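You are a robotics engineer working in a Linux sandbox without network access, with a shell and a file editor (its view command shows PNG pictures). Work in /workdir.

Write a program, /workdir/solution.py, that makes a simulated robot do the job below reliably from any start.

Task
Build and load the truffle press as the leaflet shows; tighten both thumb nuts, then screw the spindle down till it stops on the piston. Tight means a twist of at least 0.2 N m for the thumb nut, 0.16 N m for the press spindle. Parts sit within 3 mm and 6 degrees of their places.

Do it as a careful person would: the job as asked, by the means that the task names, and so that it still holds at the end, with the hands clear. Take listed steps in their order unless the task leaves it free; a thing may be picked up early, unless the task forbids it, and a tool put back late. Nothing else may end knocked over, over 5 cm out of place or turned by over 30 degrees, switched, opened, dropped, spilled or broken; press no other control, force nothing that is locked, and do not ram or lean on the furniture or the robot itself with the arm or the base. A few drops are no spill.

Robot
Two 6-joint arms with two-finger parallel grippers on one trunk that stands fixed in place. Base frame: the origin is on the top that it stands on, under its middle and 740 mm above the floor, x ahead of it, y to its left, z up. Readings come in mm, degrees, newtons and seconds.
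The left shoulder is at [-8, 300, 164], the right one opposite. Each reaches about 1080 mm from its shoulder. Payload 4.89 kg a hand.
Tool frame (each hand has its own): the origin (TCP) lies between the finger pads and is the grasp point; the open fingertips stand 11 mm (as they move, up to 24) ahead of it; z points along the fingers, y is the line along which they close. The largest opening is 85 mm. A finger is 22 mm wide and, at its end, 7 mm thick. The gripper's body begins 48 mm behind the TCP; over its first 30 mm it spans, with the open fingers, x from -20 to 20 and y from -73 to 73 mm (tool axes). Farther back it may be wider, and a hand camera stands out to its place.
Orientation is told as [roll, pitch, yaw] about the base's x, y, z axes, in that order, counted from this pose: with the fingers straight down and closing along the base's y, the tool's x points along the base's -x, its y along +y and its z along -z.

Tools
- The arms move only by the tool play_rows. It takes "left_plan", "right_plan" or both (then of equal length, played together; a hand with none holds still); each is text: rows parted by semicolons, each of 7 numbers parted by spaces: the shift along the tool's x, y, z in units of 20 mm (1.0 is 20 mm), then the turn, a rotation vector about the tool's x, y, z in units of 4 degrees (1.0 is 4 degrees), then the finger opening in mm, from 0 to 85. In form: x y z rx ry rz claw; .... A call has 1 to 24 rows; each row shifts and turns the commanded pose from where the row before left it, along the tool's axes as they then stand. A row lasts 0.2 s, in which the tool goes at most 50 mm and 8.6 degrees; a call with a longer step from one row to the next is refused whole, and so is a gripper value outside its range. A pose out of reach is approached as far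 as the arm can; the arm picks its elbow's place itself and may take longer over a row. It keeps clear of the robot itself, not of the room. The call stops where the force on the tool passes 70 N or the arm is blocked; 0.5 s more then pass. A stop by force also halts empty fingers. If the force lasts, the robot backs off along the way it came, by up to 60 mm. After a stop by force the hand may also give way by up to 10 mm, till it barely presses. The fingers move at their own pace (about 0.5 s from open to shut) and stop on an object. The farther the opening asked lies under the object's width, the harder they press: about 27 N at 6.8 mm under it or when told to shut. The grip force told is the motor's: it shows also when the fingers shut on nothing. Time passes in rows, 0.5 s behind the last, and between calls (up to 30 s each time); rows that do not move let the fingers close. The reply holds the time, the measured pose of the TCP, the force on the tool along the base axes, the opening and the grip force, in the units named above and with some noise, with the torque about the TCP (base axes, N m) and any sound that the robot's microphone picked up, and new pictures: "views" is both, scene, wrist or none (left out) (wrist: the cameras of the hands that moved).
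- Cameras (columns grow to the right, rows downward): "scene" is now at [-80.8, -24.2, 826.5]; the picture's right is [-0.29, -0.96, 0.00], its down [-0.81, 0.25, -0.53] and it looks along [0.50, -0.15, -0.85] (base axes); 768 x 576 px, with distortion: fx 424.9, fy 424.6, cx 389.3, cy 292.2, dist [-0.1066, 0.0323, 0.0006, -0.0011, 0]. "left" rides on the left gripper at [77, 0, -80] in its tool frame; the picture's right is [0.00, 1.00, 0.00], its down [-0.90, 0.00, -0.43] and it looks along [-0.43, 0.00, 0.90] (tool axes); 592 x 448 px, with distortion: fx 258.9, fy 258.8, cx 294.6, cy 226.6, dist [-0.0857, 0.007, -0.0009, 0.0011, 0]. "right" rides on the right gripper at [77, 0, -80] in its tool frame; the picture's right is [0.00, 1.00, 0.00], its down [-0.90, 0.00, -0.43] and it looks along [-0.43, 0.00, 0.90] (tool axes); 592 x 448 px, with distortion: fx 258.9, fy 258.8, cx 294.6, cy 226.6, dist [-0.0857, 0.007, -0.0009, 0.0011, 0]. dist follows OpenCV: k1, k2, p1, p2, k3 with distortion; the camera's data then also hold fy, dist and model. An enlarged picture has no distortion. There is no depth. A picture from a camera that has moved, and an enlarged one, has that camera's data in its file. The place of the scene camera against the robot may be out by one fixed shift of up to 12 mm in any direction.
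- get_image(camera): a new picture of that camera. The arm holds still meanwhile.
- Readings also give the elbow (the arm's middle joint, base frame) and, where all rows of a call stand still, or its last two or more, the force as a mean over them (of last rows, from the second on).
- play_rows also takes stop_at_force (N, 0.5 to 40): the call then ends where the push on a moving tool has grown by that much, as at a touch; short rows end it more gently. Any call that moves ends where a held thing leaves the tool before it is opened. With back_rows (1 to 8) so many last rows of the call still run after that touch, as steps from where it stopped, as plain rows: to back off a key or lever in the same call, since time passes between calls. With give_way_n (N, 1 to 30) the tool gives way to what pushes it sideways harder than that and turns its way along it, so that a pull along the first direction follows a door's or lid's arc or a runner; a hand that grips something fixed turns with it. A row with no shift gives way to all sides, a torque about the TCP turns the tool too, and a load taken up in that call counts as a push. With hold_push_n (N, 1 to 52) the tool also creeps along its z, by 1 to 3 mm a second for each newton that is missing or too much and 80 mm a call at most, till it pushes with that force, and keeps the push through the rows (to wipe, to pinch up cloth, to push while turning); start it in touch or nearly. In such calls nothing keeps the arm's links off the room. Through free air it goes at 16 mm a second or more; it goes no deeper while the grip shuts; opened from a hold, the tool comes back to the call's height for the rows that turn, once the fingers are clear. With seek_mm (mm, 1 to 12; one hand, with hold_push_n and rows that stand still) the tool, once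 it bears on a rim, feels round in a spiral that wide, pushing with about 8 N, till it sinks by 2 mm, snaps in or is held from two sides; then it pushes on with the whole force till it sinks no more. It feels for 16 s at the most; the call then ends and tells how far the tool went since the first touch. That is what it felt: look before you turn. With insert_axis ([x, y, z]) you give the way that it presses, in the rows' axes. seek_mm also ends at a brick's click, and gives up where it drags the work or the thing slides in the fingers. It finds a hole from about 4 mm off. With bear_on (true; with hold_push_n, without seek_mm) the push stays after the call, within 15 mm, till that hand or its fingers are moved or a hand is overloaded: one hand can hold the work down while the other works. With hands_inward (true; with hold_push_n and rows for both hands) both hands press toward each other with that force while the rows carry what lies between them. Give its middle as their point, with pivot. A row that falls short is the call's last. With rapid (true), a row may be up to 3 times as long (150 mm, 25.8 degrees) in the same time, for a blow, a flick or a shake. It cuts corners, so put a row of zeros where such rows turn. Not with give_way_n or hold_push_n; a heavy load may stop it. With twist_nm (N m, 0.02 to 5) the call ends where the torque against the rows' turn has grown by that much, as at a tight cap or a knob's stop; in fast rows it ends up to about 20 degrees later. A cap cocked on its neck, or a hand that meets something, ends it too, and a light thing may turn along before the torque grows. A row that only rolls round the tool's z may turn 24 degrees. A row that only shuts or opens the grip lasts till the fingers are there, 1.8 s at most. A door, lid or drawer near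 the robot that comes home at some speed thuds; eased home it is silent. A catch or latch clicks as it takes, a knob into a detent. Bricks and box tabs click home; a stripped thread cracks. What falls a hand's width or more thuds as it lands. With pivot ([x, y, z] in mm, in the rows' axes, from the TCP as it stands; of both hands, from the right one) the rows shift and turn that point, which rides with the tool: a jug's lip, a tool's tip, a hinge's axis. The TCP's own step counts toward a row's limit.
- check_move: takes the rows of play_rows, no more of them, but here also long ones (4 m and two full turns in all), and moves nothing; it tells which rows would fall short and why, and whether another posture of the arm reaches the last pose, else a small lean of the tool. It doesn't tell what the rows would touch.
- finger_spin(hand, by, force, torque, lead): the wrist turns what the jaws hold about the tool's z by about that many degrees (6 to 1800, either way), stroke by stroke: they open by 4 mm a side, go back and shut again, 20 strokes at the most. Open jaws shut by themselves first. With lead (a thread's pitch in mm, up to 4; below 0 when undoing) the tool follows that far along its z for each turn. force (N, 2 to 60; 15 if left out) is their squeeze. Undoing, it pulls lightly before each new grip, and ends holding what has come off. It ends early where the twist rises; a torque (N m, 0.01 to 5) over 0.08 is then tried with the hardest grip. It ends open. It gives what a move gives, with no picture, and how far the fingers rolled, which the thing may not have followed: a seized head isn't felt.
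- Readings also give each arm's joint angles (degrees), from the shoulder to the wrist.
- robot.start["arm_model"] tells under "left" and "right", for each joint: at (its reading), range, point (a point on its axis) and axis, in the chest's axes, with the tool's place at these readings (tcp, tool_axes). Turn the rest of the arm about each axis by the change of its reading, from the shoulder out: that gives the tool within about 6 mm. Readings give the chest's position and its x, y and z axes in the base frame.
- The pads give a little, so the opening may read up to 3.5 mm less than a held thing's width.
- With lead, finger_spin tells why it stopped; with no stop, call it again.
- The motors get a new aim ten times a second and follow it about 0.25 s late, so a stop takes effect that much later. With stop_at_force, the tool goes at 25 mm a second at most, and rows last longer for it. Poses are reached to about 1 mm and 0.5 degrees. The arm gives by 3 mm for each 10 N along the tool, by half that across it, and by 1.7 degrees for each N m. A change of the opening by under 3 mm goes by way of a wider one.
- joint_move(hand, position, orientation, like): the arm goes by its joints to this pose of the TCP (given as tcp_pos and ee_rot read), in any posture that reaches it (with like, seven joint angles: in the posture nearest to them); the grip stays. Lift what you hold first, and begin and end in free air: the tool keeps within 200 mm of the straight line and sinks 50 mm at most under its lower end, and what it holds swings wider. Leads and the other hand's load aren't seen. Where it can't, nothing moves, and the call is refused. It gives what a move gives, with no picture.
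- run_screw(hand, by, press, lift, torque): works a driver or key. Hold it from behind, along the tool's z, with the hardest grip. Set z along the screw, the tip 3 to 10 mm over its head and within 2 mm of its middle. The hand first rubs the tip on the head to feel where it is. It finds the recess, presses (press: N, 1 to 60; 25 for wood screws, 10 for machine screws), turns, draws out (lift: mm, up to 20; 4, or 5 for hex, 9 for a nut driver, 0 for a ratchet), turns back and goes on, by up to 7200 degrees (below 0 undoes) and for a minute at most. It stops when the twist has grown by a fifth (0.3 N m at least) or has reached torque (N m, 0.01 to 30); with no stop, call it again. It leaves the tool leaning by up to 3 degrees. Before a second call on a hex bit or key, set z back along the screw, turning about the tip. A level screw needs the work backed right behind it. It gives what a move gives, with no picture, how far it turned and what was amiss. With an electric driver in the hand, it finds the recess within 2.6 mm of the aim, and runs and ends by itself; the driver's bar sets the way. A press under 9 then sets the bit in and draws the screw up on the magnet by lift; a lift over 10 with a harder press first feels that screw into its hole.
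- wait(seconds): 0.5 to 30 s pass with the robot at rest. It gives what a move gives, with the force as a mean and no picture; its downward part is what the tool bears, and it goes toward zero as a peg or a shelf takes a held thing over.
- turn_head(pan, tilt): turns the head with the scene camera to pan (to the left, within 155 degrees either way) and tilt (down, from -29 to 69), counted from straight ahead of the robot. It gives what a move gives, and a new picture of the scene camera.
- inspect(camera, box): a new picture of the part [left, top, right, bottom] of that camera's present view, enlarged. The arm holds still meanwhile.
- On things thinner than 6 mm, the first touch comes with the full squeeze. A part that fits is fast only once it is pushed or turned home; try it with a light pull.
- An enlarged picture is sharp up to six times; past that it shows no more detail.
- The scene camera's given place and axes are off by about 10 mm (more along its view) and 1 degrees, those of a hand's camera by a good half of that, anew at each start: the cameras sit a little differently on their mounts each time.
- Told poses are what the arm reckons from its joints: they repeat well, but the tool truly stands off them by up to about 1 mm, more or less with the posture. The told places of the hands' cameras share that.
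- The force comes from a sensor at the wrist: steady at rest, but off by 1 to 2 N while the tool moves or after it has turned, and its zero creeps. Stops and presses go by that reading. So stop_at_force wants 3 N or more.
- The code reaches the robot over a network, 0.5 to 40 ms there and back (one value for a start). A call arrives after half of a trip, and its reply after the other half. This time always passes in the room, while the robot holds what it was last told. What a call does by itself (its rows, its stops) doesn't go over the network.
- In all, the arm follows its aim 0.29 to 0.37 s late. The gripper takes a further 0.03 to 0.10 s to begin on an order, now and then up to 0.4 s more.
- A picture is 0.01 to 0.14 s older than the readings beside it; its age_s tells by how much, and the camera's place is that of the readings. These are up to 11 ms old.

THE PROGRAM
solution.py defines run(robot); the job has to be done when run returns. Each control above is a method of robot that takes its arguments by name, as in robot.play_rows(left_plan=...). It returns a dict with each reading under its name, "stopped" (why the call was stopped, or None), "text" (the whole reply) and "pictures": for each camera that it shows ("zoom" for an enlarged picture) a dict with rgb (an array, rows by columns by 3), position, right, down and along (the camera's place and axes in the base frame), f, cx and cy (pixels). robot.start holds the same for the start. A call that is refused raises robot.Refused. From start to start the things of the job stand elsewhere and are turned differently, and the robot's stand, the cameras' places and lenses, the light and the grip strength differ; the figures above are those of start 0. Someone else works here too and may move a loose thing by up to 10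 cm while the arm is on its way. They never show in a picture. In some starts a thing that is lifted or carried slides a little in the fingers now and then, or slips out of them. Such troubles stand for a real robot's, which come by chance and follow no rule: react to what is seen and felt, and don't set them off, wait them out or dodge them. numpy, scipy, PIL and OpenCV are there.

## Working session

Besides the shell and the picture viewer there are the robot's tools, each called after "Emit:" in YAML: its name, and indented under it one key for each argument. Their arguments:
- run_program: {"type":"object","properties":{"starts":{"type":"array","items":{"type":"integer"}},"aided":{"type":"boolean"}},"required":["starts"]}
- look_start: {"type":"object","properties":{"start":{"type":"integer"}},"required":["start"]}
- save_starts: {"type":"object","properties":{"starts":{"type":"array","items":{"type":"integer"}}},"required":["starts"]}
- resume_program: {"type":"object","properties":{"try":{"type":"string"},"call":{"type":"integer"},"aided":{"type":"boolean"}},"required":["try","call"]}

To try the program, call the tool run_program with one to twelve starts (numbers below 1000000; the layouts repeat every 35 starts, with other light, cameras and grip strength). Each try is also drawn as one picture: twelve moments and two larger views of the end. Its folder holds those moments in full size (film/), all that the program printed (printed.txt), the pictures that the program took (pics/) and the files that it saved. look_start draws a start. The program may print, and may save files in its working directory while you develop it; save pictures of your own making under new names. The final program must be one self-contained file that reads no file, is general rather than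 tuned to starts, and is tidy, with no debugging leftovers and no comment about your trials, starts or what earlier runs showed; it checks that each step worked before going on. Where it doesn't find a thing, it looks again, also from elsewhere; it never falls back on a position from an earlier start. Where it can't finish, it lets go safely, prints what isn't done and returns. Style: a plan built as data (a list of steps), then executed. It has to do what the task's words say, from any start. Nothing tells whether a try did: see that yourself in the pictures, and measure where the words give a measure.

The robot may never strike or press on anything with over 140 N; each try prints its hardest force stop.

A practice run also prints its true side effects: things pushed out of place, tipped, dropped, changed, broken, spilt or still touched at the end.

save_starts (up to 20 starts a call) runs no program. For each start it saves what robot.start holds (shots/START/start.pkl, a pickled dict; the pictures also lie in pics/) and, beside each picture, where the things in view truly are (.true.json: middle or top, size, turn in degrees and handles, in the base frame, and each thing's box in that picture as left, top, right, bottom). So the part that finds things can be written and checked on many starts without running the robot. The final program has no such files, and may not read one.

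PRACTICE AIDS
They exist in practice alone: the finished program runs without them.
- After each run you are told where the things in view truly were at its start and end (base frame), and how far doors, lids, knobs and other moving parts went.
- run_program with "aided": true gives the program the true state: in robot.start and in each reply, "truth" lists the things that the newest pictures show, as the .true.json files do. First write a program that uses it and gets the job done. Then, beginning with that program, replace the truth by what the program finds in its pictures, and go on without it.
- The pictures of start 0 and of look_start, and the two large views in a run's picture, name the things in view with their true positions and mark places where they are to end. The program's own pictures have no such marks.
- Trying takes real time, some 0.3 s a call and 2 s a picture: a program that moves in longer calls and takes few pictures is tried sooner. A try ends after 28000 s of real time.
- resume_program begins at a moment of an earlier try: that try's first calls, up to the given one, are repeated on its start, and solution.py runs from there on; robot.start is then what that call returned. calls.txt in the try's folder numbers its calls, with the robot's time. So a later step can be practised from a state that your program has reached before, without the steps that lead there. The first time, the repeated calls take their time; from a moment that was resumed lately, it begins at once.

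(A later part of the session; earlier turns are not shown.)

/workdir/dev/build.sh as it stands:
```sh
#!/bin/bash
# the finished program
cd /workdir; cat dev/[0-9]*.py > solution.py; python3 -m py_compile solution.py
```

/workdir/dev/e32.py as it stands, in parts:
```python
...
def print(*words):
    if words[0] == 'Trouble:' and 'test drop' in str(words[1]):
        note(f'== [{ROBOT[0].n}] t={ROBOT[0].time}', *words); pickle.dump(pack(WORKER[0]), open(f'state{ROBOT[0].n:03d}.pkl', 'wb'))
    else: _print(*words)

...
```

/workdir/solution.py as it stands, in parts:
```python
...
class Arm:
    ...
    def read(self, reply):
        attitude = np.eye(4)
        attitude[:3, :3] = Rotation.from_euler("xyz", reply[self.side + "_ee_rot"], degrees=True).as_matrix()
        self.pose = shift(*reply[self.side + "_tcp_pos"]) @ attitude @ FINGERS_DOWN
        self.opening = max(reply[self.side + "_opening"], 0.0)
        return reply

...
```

```bash
cd /workdir; sed -n 1000,1400p solution.py
```

```text
    first, last = posture(a), posture(b)
    rough = [tool_pose(numbers) for numbers in np.linspace(first, last, 9)]
    changes = np.array([difference(p, q) for p, q in zip(rough, rough[1:])])
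    count = int(np.ceil(8 * max(length(changes[:, :3]).max() / 45, length(changes[:, 3:]).max() / 8, 0.01)))
    return [tool_pose(numbers) for numbers in np.linspace(first, last, 2 * count + 1)[1:-1]] + [b]

# ---------------------------------------------------------------- choosing grasps and ways

LIMB_RADII = np.array([75.0, 84.0, 60.0, 52.0, 64.0, 62.0, 48.0])
HEAD_POLE = np.array([[0.0, 0.0, 0.0], [-60.0, 0.0, 820.0]])
PARKED_ARM = np.array([[120.0, 270.0, 164.0], [95.0, 285.0, 590.0]])

# How each part is held to be put in: its width there, and the height of the fingertips over its foot.
GRIPS = {"cup": (56, 11), "holder": (62, 4), "die": (33, 10.5), "barrel": (50, 58), "roll": (38, 47),
         "piston": (22, 14), "crossbar": (30, 2.5), "nut": (27.6, 4), "spindle": (47, 79)}

# How far short of a grasp the hand stops to look.
HOVER = 75.0

# How the hand may stand to push: its lean from the upright, and its roll about the fingers.
PUSH_LEANS = [(0, 0), *itertools.product(range(15, 61, 15), range(0, 360, 90))]

Hold = namedtuple("Hold", "width held cost")
Grasp = namedtuple("Grasp", "cost hold tool opening")
Push = namedtuple("Push", "cost by tool opening")


def off_line(points, ends):
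    """The least distance of the points from the line between two ends."""
    way = ends[1] - ends[0]
    return length(points - ends[0] - np.clip((points - ends[0]) @ way / (way @ way), 0, 1)[:, None] * way).min()


def under_shoulder(tool):
    return length(tool[:2, 3] - FOOT[:2]) < 190


def backed(tool, by):
    """The tool drawn back from the table: straight up, or along the fingers where the shoulder is in the way of that."""
    return tool @ shift(z=-by) if under_shoulder(tool) else shift(z=by) @ tool


def margins(tool):
    """How far the arm is from each of its limits at this pose, in degrees or the like."""
    (swing, rise, fold, wrist, bend, roll), ends = limbs(tool)
    skin, outer = apply(tool, gripper(60).skin[::5]), np.linspace(ends[2:, 0], ends[2:, 1], 12).reshape(-1, 3)
    angles = [158 - fold, (fold - 12) / 3, 160 - abs(swing), rise + 80, wrist + 55, 68 - abs(bend - 90), 171 - abs(roll)]
    gaps = [off_line(skin, ends[0]) - 78, off_line(skin, ends[1]) - 84, off_line(skin, ends[2]) - 80,
            off_line(skin, ends[3]) - 48, off_line(skin, HEAD_POLE) - 60, off_line(outer, HEAD_POLE) - 110,
            off_line(outer, PARKED_ARM) - 150]
    return np.r_[angles, np.divide(gaps, (3, 4, 4, 4, 4, 4, 4))]


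def strain(tool):
    """0 for a pose that the arm takes with ease, more near its limits, infinite past them."""
    left = margins(tool)
    return np.maximum(6 - left, 0).sum() / 2 if left.min() > 0 else np.inf


def clearance(points, radii, things):
    """The least gap, counted up to 30 mm, between balls round the points and the things."""
    least, radii = 30.0, np.broadcast_to(radii, len(points))
    for thing in things:
        near = length(points - thing.middle) < thing.shape.radius + radii + least
        if near.any():
            least = min(least, (thing.distance(points[near]) - radii[near]).min())
    return least


def room(tool, points, things):
    """The least gap of the arm, and of these points that ride on the tool, to the things and to the table."""
    ends = limbs(tool)[1]
    ends[1] += 10 * UP
    middles, radii = np.linspace(ends[1:, 0], ends[1:, 1], 16).reshape(-1, 3), np.tile(LIMB_RADII[1:], 16)
    behind = apply(tool, points[points[:, 2] < -25])
    return min(clearance(apply(tool, points), 0.0, things), clearance(middles, radii, things),
               (middles[:, 2] - radii).min() - 8, behind[:, 2].min(initial=99) - 3)


def risk(bench, tool, points):
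    """How much of the wrist, and of these points that ride on the tool, lies where something unknown may stand."""
    def share(placed):
        under = (bench.skyline(placed) > placed[:, 2] + 1) & (length(placed[:, :2] - FOOT[:2]) > 140)
        return np.clip(placed[under, 2] / 60, 0.5, 3).sum() / 15
    ends, underside = limbs(tool)[1][3:], np.vstack([around(8), (around(8) - UP) / 1.4, -UP])
    wrist = np.linspace(ends[:, 0], ends[:, 1], 6).reshape(-1, 1, 3)[1:] + 54 * underside
    return share(apply(tool, points)) + 20 * share(wrist.reshape(-1, 3))


def pose_cost(bench, tool, opening, thing):
    """How awkward it is to have the hand there, at this thing."""
    cost = strain(tool)
    if cost < np.inf and length(origin(tool) - FOOT) < 360:
        cost = max(cost, *(strain(backed(tool, by)) for by in (HOVER / 2, HOVER)))
    if cost < np.inf:
        skin = gripper(round(opening)).skin
        gap, doubt = room(tool, skin, bench.but(thing)), risk(bench, tool, skin)
        if gap > 0.5 and (gap < 12 or under_shoulder(tool)):
            gap = min(gap, *(room(backed(tool, by), skin, bench.but(thing)) for by in np.linspace(25, HOVER, 3)))
        cost += np.inf if gap < 0.5 or doubt > 50 else (8 / gap) ** 2 + 6 * np.log1p(doubt / 3) + max(doubt / 2, 1.5 * doubt - 14)
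        cost += 8 * sum(length(pose[:2, 3] - tool[:2, 3]) < 25 and length(difference(pose, tool)[3:]) < 25
                        for pose in bench.shunned_poses)
    return cost


def scrape(tool, thing):
    """How deep the thing, gripped with the tool there, would go into the shoulder as it is lifted past."""
    lifted = backed(tool, HOVER)
    level = apply(lifted @ inverse(tool), thing.skin) * [1, 1, 0] + SHOULDER_HEIGHT * UP
    return max(LIMB_RADII[1] + 6 - off_line(level, limbs(lifted)[1][1]), 0)


def fits_round(thing, tool, width):
    """Whether the fingers can shut to this width with nothing else of the hand touching the thing."""
    return clearance(hand(tool, width + 2).skin, 0.0, [thing]) > 0


def upright_holds(kind):
    width, tip = GRIPS[kind]
    return [(0.0, Hold(width, inverse(shift(z=tip + tip_ahead(width)) @ FINGERS_DOWN), 0.0))]


@lru_cache(maxsize=None)
def leaning_holds(kind, tilt):
    """Ways to grip across a round stretch of a thing that rests at this tilt: (place of that axis, hold).

    An upright hand is best, except for a thing that has to be turned over.
    """
    shape, holds = SHAPES[kind], []
    tubes = shape.solids[shape.solids[:, 4] > 0]
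    rods, drums = tubes[:, 4] == 6, tubes[:, 4] > 10
    stretches = tubes[rods if kind == "frame" else drums | rods & (tilt < 180)]
    for x, _, _, _, radius, _, low, high in stretches:
        core = Thing(Shape(tubes[tubes[:, 0] == x] - [x, 0, 0, 0, 0, 0, 0, 0]), resting(shape, tilt, 0))
        sides, rolls = ((90, -90), (0, -20, 20)) if tilt % 180 else ((90,), (0,))
        for slant, side, roll in itertools.product(range(-70, 71, 10), sides, rolls):
            attitude = turn(*roll * core.pose[:3, 2]) @ turn(x=slant) @ turn(z=side) @ FINGERS_DOWN
            hold = best_hold(core, 2 * radius, low, high, attitude)
            if hold:
                awkward = (70 - abs(slant)) / 3 if tilt == 180 else abs(slant) / 12
                holds.append((x, hold._replace(cost=hold.cost + awkward + abs(roll) / 3 + abs(x) / 8)))
    return holds


def best_hold(thing, width, low, high, attitude):
    """Places the pads, at this attitude of the tool, over as much of the stretch from low to high as they can."""
    tip = tip_ahead(width)
    axis = apply(thing.pose, np.arange(low + 0.5, high)[:, None] * UP)
    places = axis.mean(0) + np.mgrid[-50:51:2, 0:1, -70:41:2].reshape(3, -1).T @ attitude[:3, :3].T
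    lowest = min(hand(attitude, opening).skin[:, 2].min() for opening in (width, min(width + 22, 85)))
    places = places[places[:, 2] + lowest > 2]
    local = (axis - places[:, None]) @ attitude[:3, :3]
    touch = ((np.abs(local[..., 0]) < 9.5) & (np.abs(local[..., 2] - tip + 18.5) < 17)).sum(1)
    costs = 15 / np.clip(touch, 1e-3, 24) + length(local - [0, 0, tip - 12]).min(1) / 10 + length(local.mean(1)) / 100
    for i in np.argsort(costs)[:150]:
        tool = shift(*places[i]) @ attitude
        if touch[i] >= 3 and fits_round(thing, tool, width):
            return Hold(width, inverse(tool) @ thing.pose, costs[i])
    return None


def any_holds(thing):
    """All holds on a thing as it rests; right by the arm's foot, also those with the very tips of the fingers."""
    tilts = KINDS[thing.kind][2] if thing.kind in KINDS else (0,)
    holds = leaning_holds(thing.kind, min(tilts, key=lambda tilt: abs(tilt - lean(thing.pose))))
    if on_its_side(thing) or length(thing.middle[:2] - FOOT[:2]) > 125:
        return holds
    return holds + [(x, Hold(width, held @ shift(*7 * unit(held[2, :3] * [1, 1, 0])), cost + 1))
                    for x, (width, held, cost) in holds if abs(held[2, 2]) < 0.9]


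def working_holds(thing):
    """The holds by which a thing, as it rests, can go straight into the press."""
    if standing(thing):
        return upright_holds(thing.kind)
    if thing.kind != "spindle" or not on_its_side(thing):
        return []
    return [(x, hold._replace(cost=hold.cost + lean(hold.held @ FINGERS_DOWN) / 8 + 15 * (hold.held[0, 3] < 0)))
            for x, hold in leaning_holds("spindle", 77) if hold.width > 20]


def grasps(bench, thing, holds):
    """These holds from every side that the thing allows, the best first.

    The heavy frame stays upright only if the fingers close along the line of its posts.
    """
    found = []
    for (x, hold), spin in itertools.product(holds, [0] if on_its_side(thing) else range(0, 360, 10)):
        tool = thing.pose @ shift(x) @ turn(z=spin) @ inverse(hold.held)
        if thing.kind in LONG:
            hold = hold._replace(held=inverse(tool) @ thing.pose)
            if thing.kind == "frame" and (abs(hold.held[1, 0]) < 0.98 or room(tool, thing.skin[:0], [thing]) < 6):
                continue
            if not fits_round(thing, tool, hold.width):
                continue
        for play, extra in ((22, 0), (11, 3)):
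            opening = min(hold.width + play, 85)
            cost = pose_cost(bench, tool, opening, thing)
            if cost < np.inf:
                found.append(Grasp(hold.cost + cost + extra + scrape(tool, thing) * (not thing.seated), hold, tool, opening))
            if cost < 5 or strain(tool) == np.inf:
                break
    return sorted(found, key=lambda grasp: grasp.cost)


def release_opening(hold):
    return min(hold.width + 10, 85)


def ranked_goals(bench, thing, hold, goals):
    """Of the goals (cost, pose of the thing), those that can be reached with this hold, the best first."""
    costs = [(cost + pose_cost(bench, pose @ inverse(hold.held), release_opening(hold), thing), pose)
             for cost, pose in goals]
    return sorted((entry for entry in costs if entry[0] < np.inf), key=lambda entry: entry[0])


def laden(hold, thing):
    """Points on the hand and on the thing that it holds, in the tool frame."""
    return np.vstack([gripper(round(hold.width)).skin, apply(hold.held, thing.shape.skin)])


def carries(bench, thing, holds, goals_for):
    """Grasps from which the thing can be brought to one of the goals, the best first."""
    ranked, pairs = {}, []
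    for grasp in grasps(bench, thing, holds):
        if len(pairs) > 30:
            break
        key = grasp.hold.held.tobytes()
        if key not in ranked:
            ranked[key] = ranked_goals(bench, thing, grasp.hold, goals_for(grasp.hold))
        pairs += [(grasp.cost + cost, grasp) for cost, _ in ranked[key][:1]]
    return [grasp for _, grasp in sorted(pairs, key=lambda pair: pair[0])]


def blockers(bench, thing, holds):
    """The loose parts that are in the way of the best of these holds on the thing."""
    others = bench.without([thing]).loose_parts
    for _, _, tool, opening in grasps(bench.without(others), thing, holds)[:1]:
        skin = gripper(round(opening)).skin
        return [other for other in others for by in (0, HOVER)
                if room(backed(tool, by), skin, [other]) < min(8, room(backed(tool, by), skin, []))]
    return []


def push_shifts(bench, thing):
    """The shifts along the table that bring a thing into the open and run it into nothing, the best first."""
    gaps, found = bench.gaps(thing), []
    directions = unit(np.outer((-1, 1), thing.pose[:3, 2] * [1, 1, 0])) if on_edge(thing) else around(24)
    for direction, far in itertools.product(directions, (35, 50) if on_edge(thing) else (50, 100)):
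        gap = gaps[cells_of(thing.skin + np.linspace(0, far, 7)[:, None, None] * direction)]
        blocked = (gap == 0).mean(1)
        if blocked.max() < blocked[0] + 0.03 and (on_edge(thing) or gap[-1].min() > gap[0].min() + 10):
            found.append((gap[-1].min(), far * direction))
    return [by for _, by in sorted(found, key=lambda entry: -entry[0])]


def pushes_by(bench, thing, by):
    """Places from which the shut fingertips can push a thing by that shift; what is on edge is pushed near its top.

    The hand should not lean over the thing, and its camera should face it.
    """
    ahead, skin, found = unit(by), thing.skin, []
    in_line = skin[np.abs((skin - thing.middle) @ np.cross(UP, ahead)) < 25]
    behind = thing.middle + ahead * (((in_line - thing.middle) @ ahead).min() - 22)
    height = skin[:, 2].max() - 8 if on_edge(thing) else skin[:, 2].min() + 3
    for spin, (slant, side) in itertools.product(range(0, 360, 20), PUSH_LEANS):
        tool = shift(*behind) @ turn(z=spin) @ turn(x=slant) @ turn(z=side) @ FINGERS_DOWN @ shift(z=-tip_ahead(0))
        tool = shift(z=height - hand(tool, 0).skin[:, 2].min()) @ tool
        cost = pose_cost(bench, tool, 0, None) + slant / 12 + 10 * max(-tool[:3, 2] @ ahead, 0) - 3 * tool[:3, 0] @ ahead
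        if cost < np.inf:
            cost += max(pose_cost(bench, shift(*share * by) @ tool, 0, thing) for share in (0.4, 1))
            found.append(Push(cost, by, tool, 0))
    return sorted((push for push in found if push.cost < np.inf), key=lambda push: push.cost)


def pushes(bench, thing):
    """Ways to push a thing into the open, the best first."""
    found = []
    for rank, by in enumerate(push_shifts(bench, thing)):
        found += [push._replace(cost=push.cost + rank / 2) for push in pushes_by(bench, thing, by)[:3]]
        if len(found) > 15:
            break
    return sorted(found, key=lambda push: push.cost)


def free_spots(gaps):
    """The most open places of the table that the hand reaches with ease."""
    spots = np.mgrid[150:640:10, -730:80:10, 0:1].reshape(3, -1).T.astype(float)
    spots = spots[(np.abs(length(spots - FOOT) - 450) < 150) & (length(spots) > 220)]
    return spots[np.argsort(-gaps[cells_of(spots)])[:500]]


def well_apart(spots, costs, count):
    """The numbers of the cheapest spots, no two of them close together."""
    costs, chosen = costs.copy(), []
    while len(chosen) < count and costs.min() < np.inf:
        chosen.append(costs.argmin())
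        costs[length(spots - spots[chosen[-1]]) < 60] = np.inf
    return chosen


def rest_tilts(thing):
    """The tilts at which to put a thing down: as it belongs, or at least nearer to that than it lies.

    The roll's ends are alike, and those of a lying barrel can't be told apart, so these may be stood on either.
    """
    if thing.kind in ("roll", "barrel") and on_its_side(thing) and not thing.laid_down:
        return 0, 20, 160, 180
    if thing.kind == "spindle":
        return (77, 95, 115) if lean(thing.pose) > 130 else (77,)
    if thing.kind == "barrel" and lean(thing.pose) > 130:
        return (90,)
    return [tilt for tilt in (0, 20, 35, 50, 60, 70, 80, 90) if tilt <= max(lean(thing.pose) - 60, 0)]


def table_goals(gaps, thing, hold):
    """For each way that this hold lets the thing be put down, the best places on the open table: (cost, pose).

    A thing that is being turned over may be let go a little above the table, to leave room for the hand.
    With an upright hand it may also just be moved as it lies, which is of use only if it has more room there.
    """
    goals, spots, tilts = [], free_spots(gaps), rest_tilts(thing)
    prices = {tilt: min(tilt - tilts[0], 180 - tilt) / 3 for tilt in tilts}
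    if not standing(thing) and thing.pose[2, :3] @ hold.held[2, :3] < -0.96:
        no_gain = gaps[cells_of(spots)] < gaps[cells_of(thing.middle)] + 20
        prices.setdefault(lean(thing.pose), max(prices.values()) + 8 + 50 * no_gain + 50 * (length(spots - thing.middle) < 70))
    for tilt in {side * tilt for tilt in prices for side in (1, -1)}:
        pose = turn(*tilt * hold.held[1, :3]) @ shift(*-thing.shape.middle)
        pose = shift(z=-apply(pose, thing.shape.skin)[:, 2].min()) @ pose
        skin = hand(pose @ inverse(hold.held), release_opening(hold)).skin
        fall = np.clip(9 - skin[:, 2].min(), 0, 35) * (lean(thing.pose) > 160 and abs(tilt) < 90)
        points = np.vstack([thing.at(pose).skin, skin])
        points = points[points[:, 2] < 50]
        footprint = points[np.r_[np.unique(points[:, :2] // 9, axis=0, return_index=True)[1],
                                 cv2.convexHull(np.float32(points[:, :2]), returnPoints=False)[:, 0]]]
        wanted = 25 if standing(thing) else 60
        for yaw in range(0, 360, 20):
            gap = gaps[cells_of(spots[:, None] + apply(turn(z=yaw), footprint))].min(1)
            costs = (wanted / np.clip(gap, 1, 2.2 * wanted)) ** 2 + length(spots - thing.middle) / 300 + prices[abs(tilt)]
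            for i in well_apart(spots, np.where(gap > 7, costs, np.inf), 1 if standing(thing) else 4):
                goals.append((costs[i] + fall / 6, shift(*spots[i] + fall * UP) @ turn(z=yaw) @ pose))
    return goals


def in_reach(pose):
    """Whether the hand can come straight down on a press that stands there, and the shoulder can swing past it."""
    middle, *posts = length(apply(pose, [[x, 0, 0] for x in (0, *POSTS)]) - FOOT)
    return 285 < middle < 740 and min(posts) > 244


def frame_path(bench):
    """The best straight way for the frame to come within reach: the frame along it, and the loose parts in it."""
    frame, found = bench.frame, []
    gaps, plate = bench.without(bench.loose_parts).gaps(frame), frame.skin[frame.skin[:, 2] < 1]
    for direction, far in itertools.product(around(36), range(30, 300, 10)):
        shifts = np.linspace(0.2, 1, 5)[:, None] * far * direction
        gap = gaps[cells_of(plate + shifts[:, None])].min()
        if gap > 5 and in_reach(shift(*shifts[-1]) @ frame.pose):
            path = [frame.at(shift(*by) @ frame.pose) for by in shifts]
            parts = [part for part in bench.loose_parts if clearance(thinned(part.skin, 80), 0.0, path) < 14]
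            cramped = max(320 - length(path[-1].middle[:2] - FOOT[:2]), 0) / 30 + (15 / gap) ** 2
            found.append((far / 100 + len(parts) + cramped, path, parts))
    if not found:
        raise Trouble("there is no room to move the frame")
    return min(found, key=lambda entry: entry[0])[1:]


def can_lead(bench, grasp, path):
    """Whether the arm, with this grasp on the frame, keeps clear of everything along that path."""
    tools = [frame.pose @ inverse(grasp.hold.held) for frame in path]
    return all(pose_cost(bench, tool, grasp.opening, bench.frame) < np.inf and room(tool, frame.skin[:0], [frame]) > 6
               for tool, frame in zip(tools, path))


def raised(pose, height):
    return shift(z=max(height - pose[2, 3], 0)) @ pose


def ways(bench, start, goal, points, things):
    """Clear ways from start to goal for these points on the tool, the lowest first: rows up, and rows across and down."""
    least_room, least_margins = min(3, room(start, points[:0], things) - 1), np.minimum(margins(start) - 2, 0)

    def clear(tool):
        placed = apply(tool, points)
        return ((margins(tool) > least_margins).all() and placed[:, 2].min() > 70 and off_line(placed, limbs(tool)[1][1]) > 78
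                and risk(bench, shift(z=-10) @ tool, points) < 0.3
                and clearance(placed, 0.0, things) > 12 and room(tool, points[:0], things) > least_room)
    top = max(start[2, 3], goal[2, 3])
    for height in np.r_[np.arange(top, 520, 20), np.arange(start[2, 3], top - 10, 20)]:
        first, last = raised(start, height), raised(goal, height)
        if clear(last) and strain(last) < np.inf:
            swing, _, _, _, _, roll = (posture(first) + posture(last)) / 2
            detour = tool_pose([swing, 400, height, 0, 90, roll])
            for across in (sweep(first, last), sweep(first, detour) + sweep(detour, last)):
                if all(map(clear, across)):
                    rise = between(start, first, 35) if height > start[2, 3] else []
                    yield rise, across[1::2] + [last] + between(last, goal, 35)

# ---------------------------------------------------------------- moving

class Arm:
```

```bash
cd /workdir; sed -n 1400,1720p solution.py
```

```text
class Arm:
    """One arm: keeps count of its commanded pose and of its latest readings."""

    def __init__(self, robot, side):
        self.robot, self.side = robot, side
        self.read(robot.start)
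        self.aim, self.claw = self.pose, min(self.opening, 85)
        self.lens = robot.start["pictures"][side]
        self.camera = Camera(self.lens, self.pose)

    def read(self, reply):
        attitude = np.eye(4)
        attitude[:3, :3] = Rotation.from_euler("xyz", reply[self.side + "_ee_rot"], degrees=True).as_matrix()
        self.pose = shift(*reply[self.side + "_tcp_pos"]) @ attitude @ FINGERS_DOWN
        self.opening = max(reply[self.side + "_opening"], 0.0)
        return reply

    def rows(self, poses):
        changes = [difference(a, b) / [20, 20, 20, 4, 4, 4] for a, b in zip([self.aim] + poses, poses)]
        return {self.side + "_plan": "; ".join(" ".join(f"{value:.5f}" for value in (*change, self.claw))
                                               for change in changes)}

    def ask(self, control, **arguments):
        try:
            return getattr(self.robot, control)(**arguments)
        except self.robot.Refused as refusal:
            raise Trouble(f"the robot refused {control}: {refusal}") from None

    def reaches(self, poses):
        try:
            return "fall short" not in self.ask("check_move", **self.rows(list(thinned(np.array(poses), 24))))["text"]
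        except Trouble:
            return False

    def can_move(self, goal):
        return self.reaches(between(self.aim, goal, 6))

    def play(self, poses, **options):
        """Runs through the poses, a row each; tells why it was stopped, if it was."""
        for first in range(0, len(poses), 24):
            part = poses[first:first + 24]
            reply = self.read(self.ask("play_rows", **self.rows(part), **options))
            stopped = reply["stopped"] or ("out of reach" if "out of reach" in reply["text"] else None)
            self.aim = self.pose if stopped or {"hold_push_n", "twist_nm"} & set(options) else part[-1]
            if stopped and "left the tool" in stopped:
                raise Trouble("what the hand held has slipped out")
            if stopped:
                return stopped
        return None

    def follow(self, poses, rest=3):
        """Goes through free air and comes to rest."""
        stopped = self.play(poses + poses[-1:] * rest)
        if stopped:
            raise Trouble(f"the {self.side} arm was stopped: {stopped}")
        self.aim = self.aim @ step(0.3 * difference(self.aim, self.pose) * (rest >= 3))

    def move(self, goal, most=45.0, rest=3):
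        self.follow(between(self.aim, goal, most), rest)

    def feel(self, goal, most, force):
        """Goes slowly to the goal, or till it touches."""
        return self.play(between(self.aim, goal, most) + [goal], stop_at_force=force)

    def settle(self, goal):
        """Takes up what the joints' friction leaves of a move; it comes from above each time."""
        for _ in range(3):
            if length(origin(self.pose)[:2] - origin(goal)[:2]) < 0.45 and length(difference(self.pose, goal)[3:]) < 0.4:
                break
            self.aim = self.pose
            self.play([shift(z=4) @ goal, shift(z=2) @ goal, goal, goal])

    def grip(self, opening):
        self.claw = opening
        self.play([self.aim] * 2)

    def seek(self):
        """Bears down lightly and feels round for the hole."""
        self.play([self.aim] * 2, hold_push_n=10, seek_mm=2.5, insert_axis=(-self.aim[2, :3]).tolist())

    def spin(self, by, pitch, torque):
        """Turns what lies between the fingers along its thread; tells how far, and whether the twist rose to the torque."""
        reply = self.read(self.ask("finger_spin", hand=self.side, by=by, force=15, torque=torque, lead=pitch))
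        self.aim, self.claw = self.pose, min(self.opening, 85)
        return abs(reply["fingers rolled"]), "torque" in (reply["stopped"] or "")

    def meets_twist(self, torque):
        """Turns slowly on by a few degrees; tells whether the twist grew by that much."""
        return "torque" in (self.play(between(self.aim, self.aim @ turn(z=6), most_turn=0.251), twist_nm=torque) or "")

    def view(self, picture):
        return View(picture, self.camera, self.pose, [hand(self.pose, min(self.opening, 85)), *shoulder(self.pose)])

    def look(self):
        return self.view(self.ask("get_image", camera=self.side)["pictures"][self.side])

    def zoom(self, points, margin):
        """An enlarged picture of the part of the view that holds these points, with a margin in mm."""
        whole = self.view(self.lens)
        pixels = np.clip(whole.project(points), 0, whole.size)
        low, high = pixels.min(0), pixels.max(0)
        half = whole.size * np.clip(((high - low + 2 * margin / whole.scale(points.mean(0))) / whole.size).max(), 1 / 6, 1) / 2
        middle = np.clip((low + high) / 2, half, whole.size - half)
        box = [int(round(value)) for value in (*(middle - half), *(middle + half))]
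        return self.view(self.ask("inspect", camera=self.side, box=box)["pictures"]["zoom"])


# ---------------------------------------------------------------- handling things

# Places for looking over the table, as swing of the arm, reach of the wrist and roll of the hand.
LOOKOUTS = ((-120, 260, -60), (-88, 205, -70), (-50, 400, -80), (-38, 390, -165), (-30, 190, -120), (-7, 375, -165),
            (2, 230, 0), (20, 280, 110), (34, 520, 165), (31, 475, 60), (50, 355, 40))
MORE_LOOKOUTS = ((-75, 420, -150), (-20, 560, -120), (15, 600, -100), (55, 560, -150), (45, 640, 90))
LOOK_ROUND = ((220, -140), (220, -20), (220, 100), (420, 160), (420, 40), (420, -80))
LOOKOUT_HEIGHT = 330.0

# The share of a thing's edges that a close look must show: to settle it at once, and to count at all.
CLEAR_SIGHT, LEAST_SIGHT = 0.62, 0.36

# What a step may end with: a check that failed, or a picture that the sums can make nothing of.
MISHAPS = (Trouble, ValueError, LookupError, cv2.error)


class Handler:
    """The right arm, what it knows of the table, and what it holds."""

    def __init__(self, robot):
        self.robot, self.arm, self.bench = robot, Arm(robot, "right"), Bench()
        self.load = self.hold = None

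    # -------- getting about

    def carried(self):
        """The load where the hand has it now."""
        return self.load.at(self.arm.pose @ self.hold.held)

    def travel(self, goal, opening=None, then=()):
        """Goes to that tool pose, if there is a clear way and the arm can go on from there; tells whether it went."""
        points = laden(self.hold, self.load) if self.load else gripper(round(max(opening, self.arm.opening))).skin
        for rise, rest in itertools.islice(ways(self.bench, self.arm.aim, goal, points, self.bench.but(self.load)), 6):
            if self.arm.reaches(rise + rest + list(then)):
                if opening is not None and abs(opening - self.arm.claw) > 1:
                    self.arm.follow(rise, rest=0)
                    self.arm.claw, rise = opening, []
                self.approach(rise + rise[-1:] + rest, points)
                return True
        return False

    def approach(self, poses, points, rest=3):
        """Runs through the poses, but feels its way down where these points on the tool might meet something unknown."""
        unsure = len(list(itertools.takewhile(lambda tool: risk(self.bench, tool, points) > 2, poses[::-1])))
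        self.arm.follow(poses[:len(poses) - unsure], rest)
        if unsure and self.arm.feel(poses[-1], 5, 6):
            raise Trouble("something is in the hand's way")

    def withdraw(self, by):
        self.arm.move(backed(self.arm.aim, by), 12)

    # -------- looking

    def get_ready(self):
        """Takes the left arm out of the way, and sees roughly where the frame is before the right one swings."""
        left = Arm(self.robot, "left")
        left.move(raised(left.aim, 340), rest=1)
        left.move(shift(380, 400, 340) @ FINGERS_DOWN, rest=0)
        picture = left.ask("get_image", camera="scene")["pictures"]["scene"]
        survey = Survey([View(picture, Camera(picture, np.eye(4)), np.eye(4))])
        self.bench.things = [Thing(Shape([tube(0, 190, 80)]), survey.likely("frame", 0, 1)[0][1].pose)]

    def look_from(self, lookouts):
        """Pictures from those of the lookouts that the arm can get to, beginning at the nearer end."""
        return [self.arm.look() for swing, reach, roll in lookouts[::1 if posture(self.arm.aim)[0] < 0 else -1]
                if self.travel(tool_pose([swing, reach, LOOKOUT_HEIGHT, 0, 90, roll]), 85)]

    def survey(self, thorough=False):
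        """Looks over the whole table; from more places if told to, if a part is missing or if the frame bars the swing."""
        views = self.look_from(LOOKOUTS)
        if len(views) < 8:
            views = self.look_from([(posture(self.arm.aim)[0], reach, roll) for reach, roll in LOOK_ROUND]) or views
            if not views:
                raise Trouble("there is no way to look over the table")
            if not self.arm.camera.calibrated:
                self.bench.calibrate_by_frame(views)
            views += self.look_from(LOOKOUTS)
        if not thorough:
            self.bench.take_in(views, thorough=False)
        if thorough or any(map(self.bench.missing, GRIPS)):
            self.bench.take_in(views + self.look_from(MORE_LOOKOUTS), thorough=True)

    def measure(self, thing, leeways, others, about=None, either_way_up=False):
        """The thing's pose from a close look; each further leeway is tried only if the one before doesn't do."""
        view, best = self.arm.zoom(thing.skin, max(leeways[0][:3]) + 4), Fit(thing.pose, LEAST_SIGHT - 0.05, [])
        for leeway in leeways:
            found = locate(view, thing, leeway, others, about)
            best = found if found.support > best.support + 0.05 else best
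            if best.support > CLEAR_SIGHT:
                break
        if either_way_up:
            found = locate(view, turned_over(thing), leeways[0], others, about)
            # A nut's underside shows nearly all the edges of its top too, so a draw means that it is upside down.
            bonus = (thing.kind == "nut") * (0.15 if standing(thing) else -0.15)
            best = found if found.support + bonus > max(best.support + 0.03, CLEAR_SIGHT - 0.07) else best
        if not best.marks:
            self.bench.doubt(thing)
            raise Trouble(f"the {thing.kind} is not where it should be")
        return best.pose

    def measure_resting(self, thing):
        yaw = 6 * (thing.kind in LONG)
        if on_its_side(thing):
            return self.measure(thing, [(8, 1.5, 10, 14, 8, 0)], self.bench.but(thing), thing.pose @ thing.shape.belly)
        top = thing.pose @ shift(z=thing.shape.height * standing(thing))
        leeways = [(10, 10, 0, 0, 0, yaw)] + [(4, 4, 5, 12, 12, yaw / 4)] * (not thing.seated)
        return self.measure(thing, leeways, self.bench.but(thing), top, not thing.seated and 180 in KINDS[thing.kind][2])

    def measure_load(self):
        """Sees how the load truly sits between the pads."""
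        yaw = 6 * (self.load.kind in LONG)
        pose = self.measure(self.carried(), [(6, 1.5, 8, 1.5, 10, yaw), (14, 1.5, 14, 1.5, 24, yaw)], [], self.arm.pose)
        self.hold = self.hold._replace(held=inverse(self.arm.pose) @ pose)

    def felt_height(self, thing, foot):
        """Feels with the shut fingertips how much higher the thing stands than with its foot at that height."""
        on_top = shift(0, thing.shape.bore + 1 if thing.shape.bore > 7 else 0, thing.shape.height + tip_ahead(0) + 2)
        grasp = self.hover(grasps(self.bench, thing, [(0.0, Hold(0, inverse(on_top @ FINGERS_DOWN), 0.0))]), 22)
        if not grasp:
            raise Trouble(f"the {thing.kind} can't be felt for")
        level = foot + thing.shape.height + tip_ahead(0)
        self.arm.grip(0)
        self.arm.feel(shift(z=level - 8 - self.arm.aim[2, 3]) @ self.arm.aim, 2.5, 4)
        height = self.arm.pose[2, 3] - level
        self.withdraw(30)
        return height

    # -------- taking and putting down

    def hover(self, options, height):
        """Goes that far short of the first of these grasps that the arm can get to, and returns it."""
        for grasp in options[:16]:
            if self.travel(backed(grasp.tool, height), grasp.opening) and self.arm.can_move(grasp.tool):
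                return grasp
        return None

    def grip(self, thing, options):
        """Shuts the fingers on the thing by one of these grasps, and returns its hold."""
        grasp = self.hover(options, HOVER)
        if not grasp:
            return None
        pose = self.measure_resting(thing)
        tool, thing.pose = pose @ inverse(thing.pose) @ grasp.tool, pose
        if length(difference(grasp.tool, tool)[3:]) > 90:
            return None
        if pose_cost(self.bench, tool, grasp.opening, thing) == np.inf or not self.arm.can_move(tool):
            self.bench.shunned_poses.append(tool)
            return None
        over = thing.skin[:, 2].max() + 12 - hand(tool, grasp.opening).skin[:, 2].min()
        self.approach(between(self.arm.aim, backed(tool, min(over, HOVER)), 22), gripper(round(grasp.opening)).skin, 1)
        if self.arm.feel(tool, 4, 6):
            if self.arm.pose[2, 3] - tool[2, 3] > 4:
                raise Trouble(f"something is in the way of the fingers at the {thing.kind}")
            self.withdraw(1.5)
        self.arm.grip(0)
        if abs(self.arm.opening - grasp.hold.width) > 3.5:
            self.arm.grip(grasp.opening)
            self.bench.doubt(thing)
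            raise Trouble(f"the fingers missed the {thing.kind}")
        return grasp.hold

    def take(self, thing, options):
        self.hold = self.grip(thing, options)
        self.load = thing if self.hold else None
        if self.load and under_shoulder(self.arm.aim):
            self.withdraw(HOVER)
        return bool(self.load)

    def bring(self, goals, height, last_resorts=()):
        """Takes the load to that height over the best of the goals (cost, pose); tells which it was."""
        for goal in [pose for _, pose in ranked_goals(self.bench, self.load, self.hold, goals)[:8]] + list(last_resorts):
            tool = goal @ inverse(self.hold.held)
            if self.travel(backed(tool, height), then=[tool]):
                return goal
        raise Trouble(f"there is no way to bring the {self.load.kind} there")

    def let_go(self):
        thing, self.load = self.load, None
        self.arm.grip(release_opening(self.hold))
        self.withdraw(45)
        return thing

    def set_down(self):
        """Puts the load on a free spot of the table, or else back where it was."""
        goal = self.bring(table_goals(self.bench.gaps(self.load), self.load, self.hold), HOVER, [self.load.pose])
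        tool = goal @ inverse(self.hold.held)
        if not self.arm.feel(backed(tool, 15), 5, 8):
            self.arm.feel(shift(z=-8 * (self.load.at(goal).skin[:, 2].min() < 4)) @ tool, 2.5, 4)
        if self.arm.pose[2, 3] - tool[2, 3] > 16:
            self.bench.block(self.load.at(goal))
            raise Trouble(f"something is under the {self.load.kind}")
        thing = self.let_go()
        thing.laid_down |= lean(thing.pose) > 130
        thing.pose = goal @ turn(z=180 * (goal[2, 1] < -0.9))
        # What was let go askew has to be found again; the barrel lies still, and no picture would tell its ends apart.
        if lean(goal) > 3 and not (thing.kind == "barrel" and abs(lean(goal) - 90) < 5):
            self.survey()

    def shift_aside(self, thing):
        """Moves a thing to where it is easier to grip, and turns it towards the upright; tells whether it could.

        The close look may rule out the first choice of grasp, so it chooses once more after that.
        """
        gaps = self.bench.gaps(thing)
        for _ in range(2):
            options = carries(self.bench, thing, any_holds(thing), lambda hold: table_goals(gaps, thing, hold))
            if self.take(thing, options):
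                self.set_down()
                return True
        return False

    def push_clear(self, thing):
        """Pushes a loose thing out into the open, or over if it is on edge, and finds it again; tells whether it could."""
        push = not thing.seated and self.hover(pushes(self.bench, thing), HOVER)
```

```bash
cd /workdir; sed -n 1720,2000p solution.py
```

```text
        push = not thing.seated and self.hover(pushes(self.bench, thing), HOVER)
        if push:
            self.measure_resting(thing)
            if self.arm.feel(push.tool, 5, 5) and self.arm.pose[2, 3] - push.tool[2, 3] > 5:
                raise Trouble(f"something is in the way of the fingers behind the {thing.kind}")
            self.arm.feel(shift(*push.by + UP) @ self.arm.aim, 5, 8)
            self.withdraw(HOVER)
            self.survey()
        return bool(push)

    def make_way(self, thing):
        """Shifts one of the parts that keep the hand from this thing, or else pushes the thing itself clear."""
        if not any(map(self.shift_aside, blockers(self.bench, thing, any_holds(thing)))) and not self.push_clear(thing):
            if not grasps(self.bench, thing, any_holds(thing)):
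                self.bench.doubt(thing)
            raise Trouble(f"the hand can't get at the {thing.kind}")

    def fetch(self, kind, goals):
        """Picks up such a part so that it can go to one of the goals."""
        def take_as_it_lies(thing, dearest):
            options = carries(self.bench, thing, working_holds(thing), lambda hold: goals)
            return self.take(thing, [grasp for grasp in options if grasp.cost < dearest + 30 * (kind == "spindle")])
        for patience in (12, 40, np.inf, np.inf):
            loose = self.bench.find(kind, False)
            if not loose:
                raise Trouble(f"the {kind} is not to be seen")
            if patience == 12 and self.bench.mishaps_at(loose[0]) > 2 and self.push_clear(loose[0]):
                continue
            if any(take_as_it_lies(thing, patience) for thing in loose):
                return
            if not self.shift_aside(loose[0]):
                if any(take_as_it_lies(thing, np.inf) for thing in loose):
                    return
                self.make_way(loose[0])
        raise Trouble(f"the {kind} can't be gripped as it must be")

    # -------- getting out of trouble

    def free_hand(self):
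        if self.arm.opening < 2:
            self.load = None
        if self.load:
            self.set_down()
        elif self.arm.pose[2, 3] < LOOKOUT_HEIGHT:
            here = self.arm.aim
            outward = shift(*HOVER * (UP + unit((origin(here) - FOOT) * [1, 1, 0]))) @ here
            for goal in itertools.islice(filter(self.arm.can_move, (backed(here, HOVER), outward)), 1):
                self.arm.move(goal, 12)

    def lower_here(self):
        """The last resort with a load: straight down till something bears it."""
        if self.load:
            self.arm.feel(shift(z=-self.carried().skin[:, 2].min() - 5) @ self.arm.aim, 5, 5)
            self.let_go()

    def attempt(self, action, details):
        """Does a step; after any trouble it frees the hand, looks over the table again and tries anew."""
        for failures in range(10):
            try:
                if failures:
                    self.free_hand()
                    self.survey(thorough=failures > 1)
                return action(self, *details)
            except MISHAPS as trouble:
                reason = str(trouble)
                print("Trouble:", reason)
                self.bench.shunned_poses.append(self.arm.aim)
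        raise Trouble(reason)

    def stand_clear(self):
        """Leaves the hand empty and well above everything."""
        for action in (self.free_hand, self.lower_here, lambda: self.arm.move(raised(self.arm.aim, 400), 25)):
            try:
                action()
            except MISHAPS as trouble:
                print("Trouble:", trouble)


# ---------------------------------------------------------------- building the press

# Where a part goes: the part that guides it, its place along the line of the posts, and the heights of its foot:
# where it enters, where it is let go, how much higher than that is still in, where it then rests, and where it ends.
Seat = namedtuple("Seat", "kind guide x entry release slack rest end")

OVER_PRESS = 207.0


class Builder(Handler):
    """The steps of the job."""

    unsure_seat = None

    def place_frame(self):
        """Moves the frame if it stands where the hand can't come down on it; what lies in its way goes first."""
        for _ in range(8):
            self.bench.kept_clear = []
            if in_reach(self.bench.frame.pose):
                return
            self.bench.kept_clear, parts = frame_path(self.bench)
            if not parts:
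                self.carry_frame(self.bench.kept_clear)
            elif not any(map(self.shift_aside, parts)):
                self.make_way(parts[0])
        raise Trouble("the frame can't be brought within reach")

    def carry_frame(self, path):
        """Lifts the frame by a post, just off the table, and takes it slowly along that path."""
        frame = self.bench.frame
        options = [grasp for grasp in grasps(self.bench, frame, any_holds(frame)) if can_lead(self.bench, grasp, path)]
        self.hold = self.grip(frame, options)
        if not self.hold:
            return self.make_way(frame)
        try:
            if not self.arm.feel(shift(z=20) @ self.arm.aim, 2.5, 30):
                self.arm.feel(shift(z=20) @ path[-1].pose @ inverse(self.hold.held), 5, 12)
            self.arm.feel(shift(z=-28) @ self.arm.aim, 2.5, 12)
        finally:
            self.arm.grip(release_opening(self.hold) + 12)
        self.withdraw(HOVER)
        self.bench.set_frame(path[-1].pose)
        return self.survey()

    def seat_pose(self, seat, height):
        return self.bench.frame.pose @ shift(seat.x, 0, height)

    def occupant(self, seat):
        """The part that is known to be in that seat, or None."""
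        place = origin(self.seat_pose(seat, seat.rest))
        return next((thing for thing in self.bench.find(seat.kind, True) if length(origin(thing.pose) - place) < 25), None)

    def measure_press(self, kind):
        """Sees where that part of the press truly is."""
        thing = self.bench.find(kind, True)[0]
        others = [other for other in self.bench.press if other is not thing] + ([self.carried()] if self.load else [])
        pose = self.measure(thing, [(10, 10, 0, 0, 0, 6 * (kind in LONG))], others)
        self.bench.set_frame(pose @ inverse(thing.pose) @ self.bench.frame.pose)

    def insert(self, seat):
        """Fetches a part, lines it up over its seat and lowers it in."""
        goals = [(0, self.seat_pose(seat, seat.release) @ turn(z=spin))
                 for spin in range(0, 360, 180 if seat.kind in LONG else 10)]
        self.fetch(seat.kind, goals)
        goal = inverse(self.bench.frame.pose) @ self.bring(goals, OVER_PRESS - seat.release)
        for _ in range(3):
            self.measure_load()
            self.measure_press(seat.guide)
            part = self.bench.frame.pose @ goal
            if seat.kind not in LONG:
                part = part @ turn(z=heading(inverse(part) @ self.carried().pose))
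            tool = part @ inverse(self.hold.held)
            if room(tool, gripper(round(self.hold.width)).skin, self.bench.but(self.load)) < -3:
                raise Trouble(f"the {seat.kind} has slid too far in the fingers")
            self.arm.move(shift(z=OVER_PRESS - seat.release) @ tool, 4, rest=1)
            if self.feed(tool, seat):
                return
            self.arm.move(shift(z=OVER_PRESS - seat.release) @ tool, 8)
        raise Trouble(f"the {seat.kind} does not go in")

    def feed(self, tool, seat):
        """Lowers the load to that tool pose, feeling round where it catches; tells whether it got there."""
        entry = shift(z=seat.entry - seat.release + 4) @ tool
        if self.arm.feel(entry, 5, 10) and self.arm.pose[2, 3] > entry[2, 3] + 2:
            return False
        self.arm.settle(entry)
        for seeks in range(3):
            if seeks:
                self.arm.seek()
            self.arm.feel(shift(z=min(tool[2, 3] - 4 - self.arm.aim[2, 3], 0)) @ self.arm.aim, 1.8, 8)
            if self.arm.pose[2, 3] - tool[2, 3] < seat.slack:
                return True
        return False

    def sits(self, thing, seat, low, high):
        """Looks where the part is.  It counts as seated if its foot is between those heights of the seat."""
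        expected = thing.at(self.seat_pose(seat, (low + high) / 2))
        leeways = [(3, 3, 6 + (high - low) / 2, 1.5, 1.5, 0), (5, 5, 14, 8, 8, 0)]
        thing.pose = self.measure(expected, leeways, [other for other in self.bench.press if other is not thing])
        goal = self.seat_pose(seat, np.clip(thing.pose[2, 3], low, high))
        off = difference(goal @ thing.shape.belly, thing.pose @ thing.shape.belly)
        thing.seated = length(off[:2]) < 5 and abs(off[2]) < 6 and length(off[3:]) < 5
        if thing.seated:
            thing.pose = goal
        return thing.seated

    def look_in_seat(self, seat):
        """Looks and feels anew what the seat holds; a part that is there but sits askew counts as loose."""
        self.bench.things = self.bench.but(self.occupant(seat))
        thing = Thing(SHAPES[seat.kind], self.seat_pose(seat, seat.release), seat.kind)
        self.bench.things.insert(0, thing)
        if not self.hover(grasps(self.bench, thing, upright_holds(seat.kind)), 50):
            raise Trouble("there is no way to look into the press")
        try:
            self.sits(thing, seat, seat.end, seat.rest)
            there = self.felt_height(thing, seat.end) > -3.5
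        except Trouble:
            there = False
        if not there:
            self.bench.things.remove(thing)

    def put_in(self, seat):
        if seat is self.unsure_seat or self.bench.missing(seat.kind):
            self.look_in_seat(seat)
        if not self.occupant(seat):
            self.insert(seat)
            self.unsure_seat = seat
            if not self.sits(self.let_go(), seat, seat.rest, seat.rest):
                raise Trouble(f"the {seat.kind} does not sit right")
        self.unsure_seat = None

    def screw_home(self, seat, pitch, torque):
        """Turns the part from above till it is tight, proves the twist with a slow turn, and feels how far down it is."""
        if seat is self.unsure_seat:
            self.put_in(seat)
        thing, self.unsure_seat = self.occupant(seat), seat
        if not self.grip(thing, grasps(self.bench, thing, upright_holds(seat.kind))):
            raise Trouble(f"the {seat.kind} can't be gripped from above")
        tight = False
        for _ in range(6):
            turned, risen = self.arm.spin(900, pitch, torque)
            thing.pose = shift(z=-min(pitch * turned / 360, thing.pose[2, 3] - seat.end)) @ thing.pose
            if risen or turned < 850:
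                self.arm.grip(0)
                tight = self.arm.meets_twist(0.8 * torque)
            if tight:
                break
        self.arm.grip(GRIPS[seat.kind][0] + 14)
        self.withdraw(45)
        if not tight:
            raise Trouble(f"the {seat.kind} does not get tight")
        if abs(self.felt_height(thing, seat.end)) > 2.7:
            raise Trouble(f"the {seat.kind} has not gone all the way down")
        thing.pose, self.unsure_seat = self.seat_pose(seat, seat.end), None


# ---------------------------------------------------------------- the plan

NUTS = [Seat("nut", "crossbar", x, 190, 185.4, 2.6, 185.4, 180) for x in POSTS]
SPINDLE = Seat("spindle", "crossbar", 0, 180, 173, 3.5, 173, 158)

# Each step: what it brings about, how it is done, and with what.  A thread is given by its pitch and a twist in N m.
PLAN = [
    ("left hand out of the way", Builder.get_ready),
    ("parts found", Builder.survey),
    ("frame within reach", Builder.place_frame),
    ("catch cup in the ring", Builder.put_in, Seat("cup", "frame", 0, 20, 16, 2, 16, 16)),
    ("die holder over the posts", Builder.put_in, Seat("holder", "frame", 0, 166, 56, 3, 56, 56)),
    ("die in its holder", Builder.put_in, Seat("die", "holder", 0, 74, 68.5, 1.5, 60, 60)),
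    ("barrel on the die", Builder.put_in, Seat("barrel", "holder", 0, 76, 64, 3, 64, 64)),
    ("paste roll in the barrel", Builder.put_in, Seat("roll", "barrel", 0, 144, 105, 10, 76, 76)),
    ("piston on the roll", Builder.put_in, Seat("piston", "barrel", 0, 144, 134, 4, 134, 134)),
    ("crossbar on the posts", Builder.put_in, Seat("crossbar", "frame", 0, 190, 166, 3, 166, 166)),
    ("first thumb nut on its stud", Builder.put_in, NUTS[0]),
    ("first thumb nut tight", Builder.screw_home, NUTS[0], 0.8, 0.3),
    ("second thumb nut on its stud", Builder.put_in, NUTS[1]),
    ("second thumb nut tight", Builder.screw_home, NUTS[1], 0.8, 0.3),
    ("spindle in the crossbar", Builder.put_in, SPINDLE),
    ("spindle down on the piston", Builder.screw_home, SPINDLE, 3, 0.25),
]


def run(robot):
    builder = Builder(robot)
    for done, (name, action, *details) in enumerate(PLAN):
        try:
            builder.attempt(action, details)
        except Trouble as trouble:
            print(f"Giving up, as {trouble}. Not done:", "; ".join(name for name, *_ in PLAN[done:]))
            break
        print("Done:", name)
    builder.stand_clear()
```

```bash
cd /workdir; awk 'length>130{print FILENAME": "FNR": "length}' solution.py; python3 -m pyflakes solution.py 2>&1 | head; python3 - <<'E'
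import ast,re
src=open('/workdir/solution.py').read()
t=ast.parse(src)
names=set()
for n in ast.walk(t):
    if isinstance(n,(ast.FunctionDef,ast.ClassDef)): names.add(n.name)
for n in t.body:
    if isinstance(n,ast.Assign):
        for tg in n.targets:
            for m in ast.walk(tg):
                if isinstance(m,ast.Name): names.add(m.id)
for n in sorted(names):
    if len(re.findall(r'\b'+n+r'\b',src))<2: print('unused',n)
E
grep -n -B3 '^# ------------------------------------------------------' solution.py | grep -v '^--' | head -70; grep -n -i -E 'trial|debug|start [0-9]|truth|open\(|earlier run' solution.py
```

```text
python3.13: No module named pyflakes
20-    """A step did not work as it should."""
21-
22-
23:# ---------------------------------------------------------------- poses
94-    return [a @ step(change * (i + 1) / count) for i in range(count)]
95-
96-
97:# ---------------------------------------------------------------- shapes
291-    return Shape(solids)
292-
293-
294:# ---------------------------------------------------------------- seeing
539-    return [placed(values, i) for i in range(len(sightings))]
540-
541-
542:# ---------------------------------------------------------------- finding things on the table
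733-    return np.float32(np.minimum(heights, np.select([behind, beside], [20, 90], np.inf)))
734-
735-
736:# ---------------------------------------------------------------- what is known of the table
931-                cv2.fillConvexPoly(free, cv2.convexHull(np.int32(np.c_[cells_of(apply(other.pose, piece))[::-1]])), 0)
932-        return CELL * cv2.distanceTransform(free, cv2.DIST_L2, 5)
933-
934:# ---------------------------------------------------------------- the right arm's build
1003-    count = int(np.ceil(8 * max(length(changes[:, :3]).max() / 45, length(changes[:, 3:]).max() / 8, 0.01)))
1004-    return [tool_pose(numbers) for numbers in np.linspace(first, last, 2 * count + 1)[1:-1]] + [b]
1005-
1006:# ---------------------------------------------------------------- choosing grasps and ways
1395-                    rise = between(start, first, 35) if height > start[2, 3] else []
1396-                    yield rise, across[1::2] + [last] + between(last, goal, 35)
1397-
1398:# ---------------------------------------------------------------- moving
1504-        return self.view(self.ask("inspect", camera=self.side, box=box)["pictures"]["zoom"])
1505-
1506-
1507:# ---------------------------------------------------------------- handling things
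1795-                print("Trouble:", trouble)
1796-
1797-
1798:# ---------------------------------------------------------------- building the press
1951-        thing.pose, self.unsure_seat = self.seat_pose(seat, seat.end), None
1952-
1953-
1954:# ---------------------------------------------------------------- the plan
628:    def mark_open(self, things):
674:            overhead.mark_open(things)
711:            overhead.mark_open(things)
```

```bash
cd /workdir; for f in 24_bench 25_reach 26_plan; do tail -c 100 dev/$f.py | od -c | tail -3; done; for f in 25_reach 26_plan 30_arm; do head -c 30 dev/$f.py | od -c | head -1; done; for f in 25_reach 26_plan 30_arm; do sed -i '1i\\' dev/$f.py; done; dev/build.sh; grep -n -B3 '^# ------------------------------------------------------' solution.py | grep -A3 -E '^93[0-9]|^100[0-9]|^139[0-9]' | head -30; mkdir -p dev/old/c11b; cp dev/[0-9]*.py dev/old/c11b/; cp solution.py dev/old/solution_044.py; python3 -c "import solution"
```

```text
0000120   e   ,       c   v   2   .   D   I   S   T   _   L   2   ,    
0000140   5   )  \n  \n
0000144
0000120       +       1   )   [   1   :   -   1   ]   ]       +       [
0000140   b   ]  \n  \n
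0000144
0000120   e   n   (   l   a   s   t   ,       g   o   a   l   ,       3
0000140   5   )  \n  \n
0000144
0000000   #       -   -   -   -   -   -   -   -   -   -   -   -   -   -
0000000   #       -   -   -   -   -   -   -   -   -   -   -   -   -   -
0000000   #       -   -   -   -   -   -   -   -   -   -   -   -   -   -
932-        return CELL * cv2.distanceTransform(free, cv2.DIST_L2, 5)
933-
934-
935:# ---------------------------------------------------------------- the right arm's build
--
1005-    return [tool_pose(numbers) for numbers in np.linspace(first, last, 2 * count + 1)[1:-1]] + [b]
1006-
1007-
1008:# ---------------------------------------------------------------- choosing grasps and ways
--
1398-                    yield rise, across[1::2] + [last] + between(last, goal, 35)
1399-
1400-
1401:# ---------------------------------------------------------------- moving
--
```

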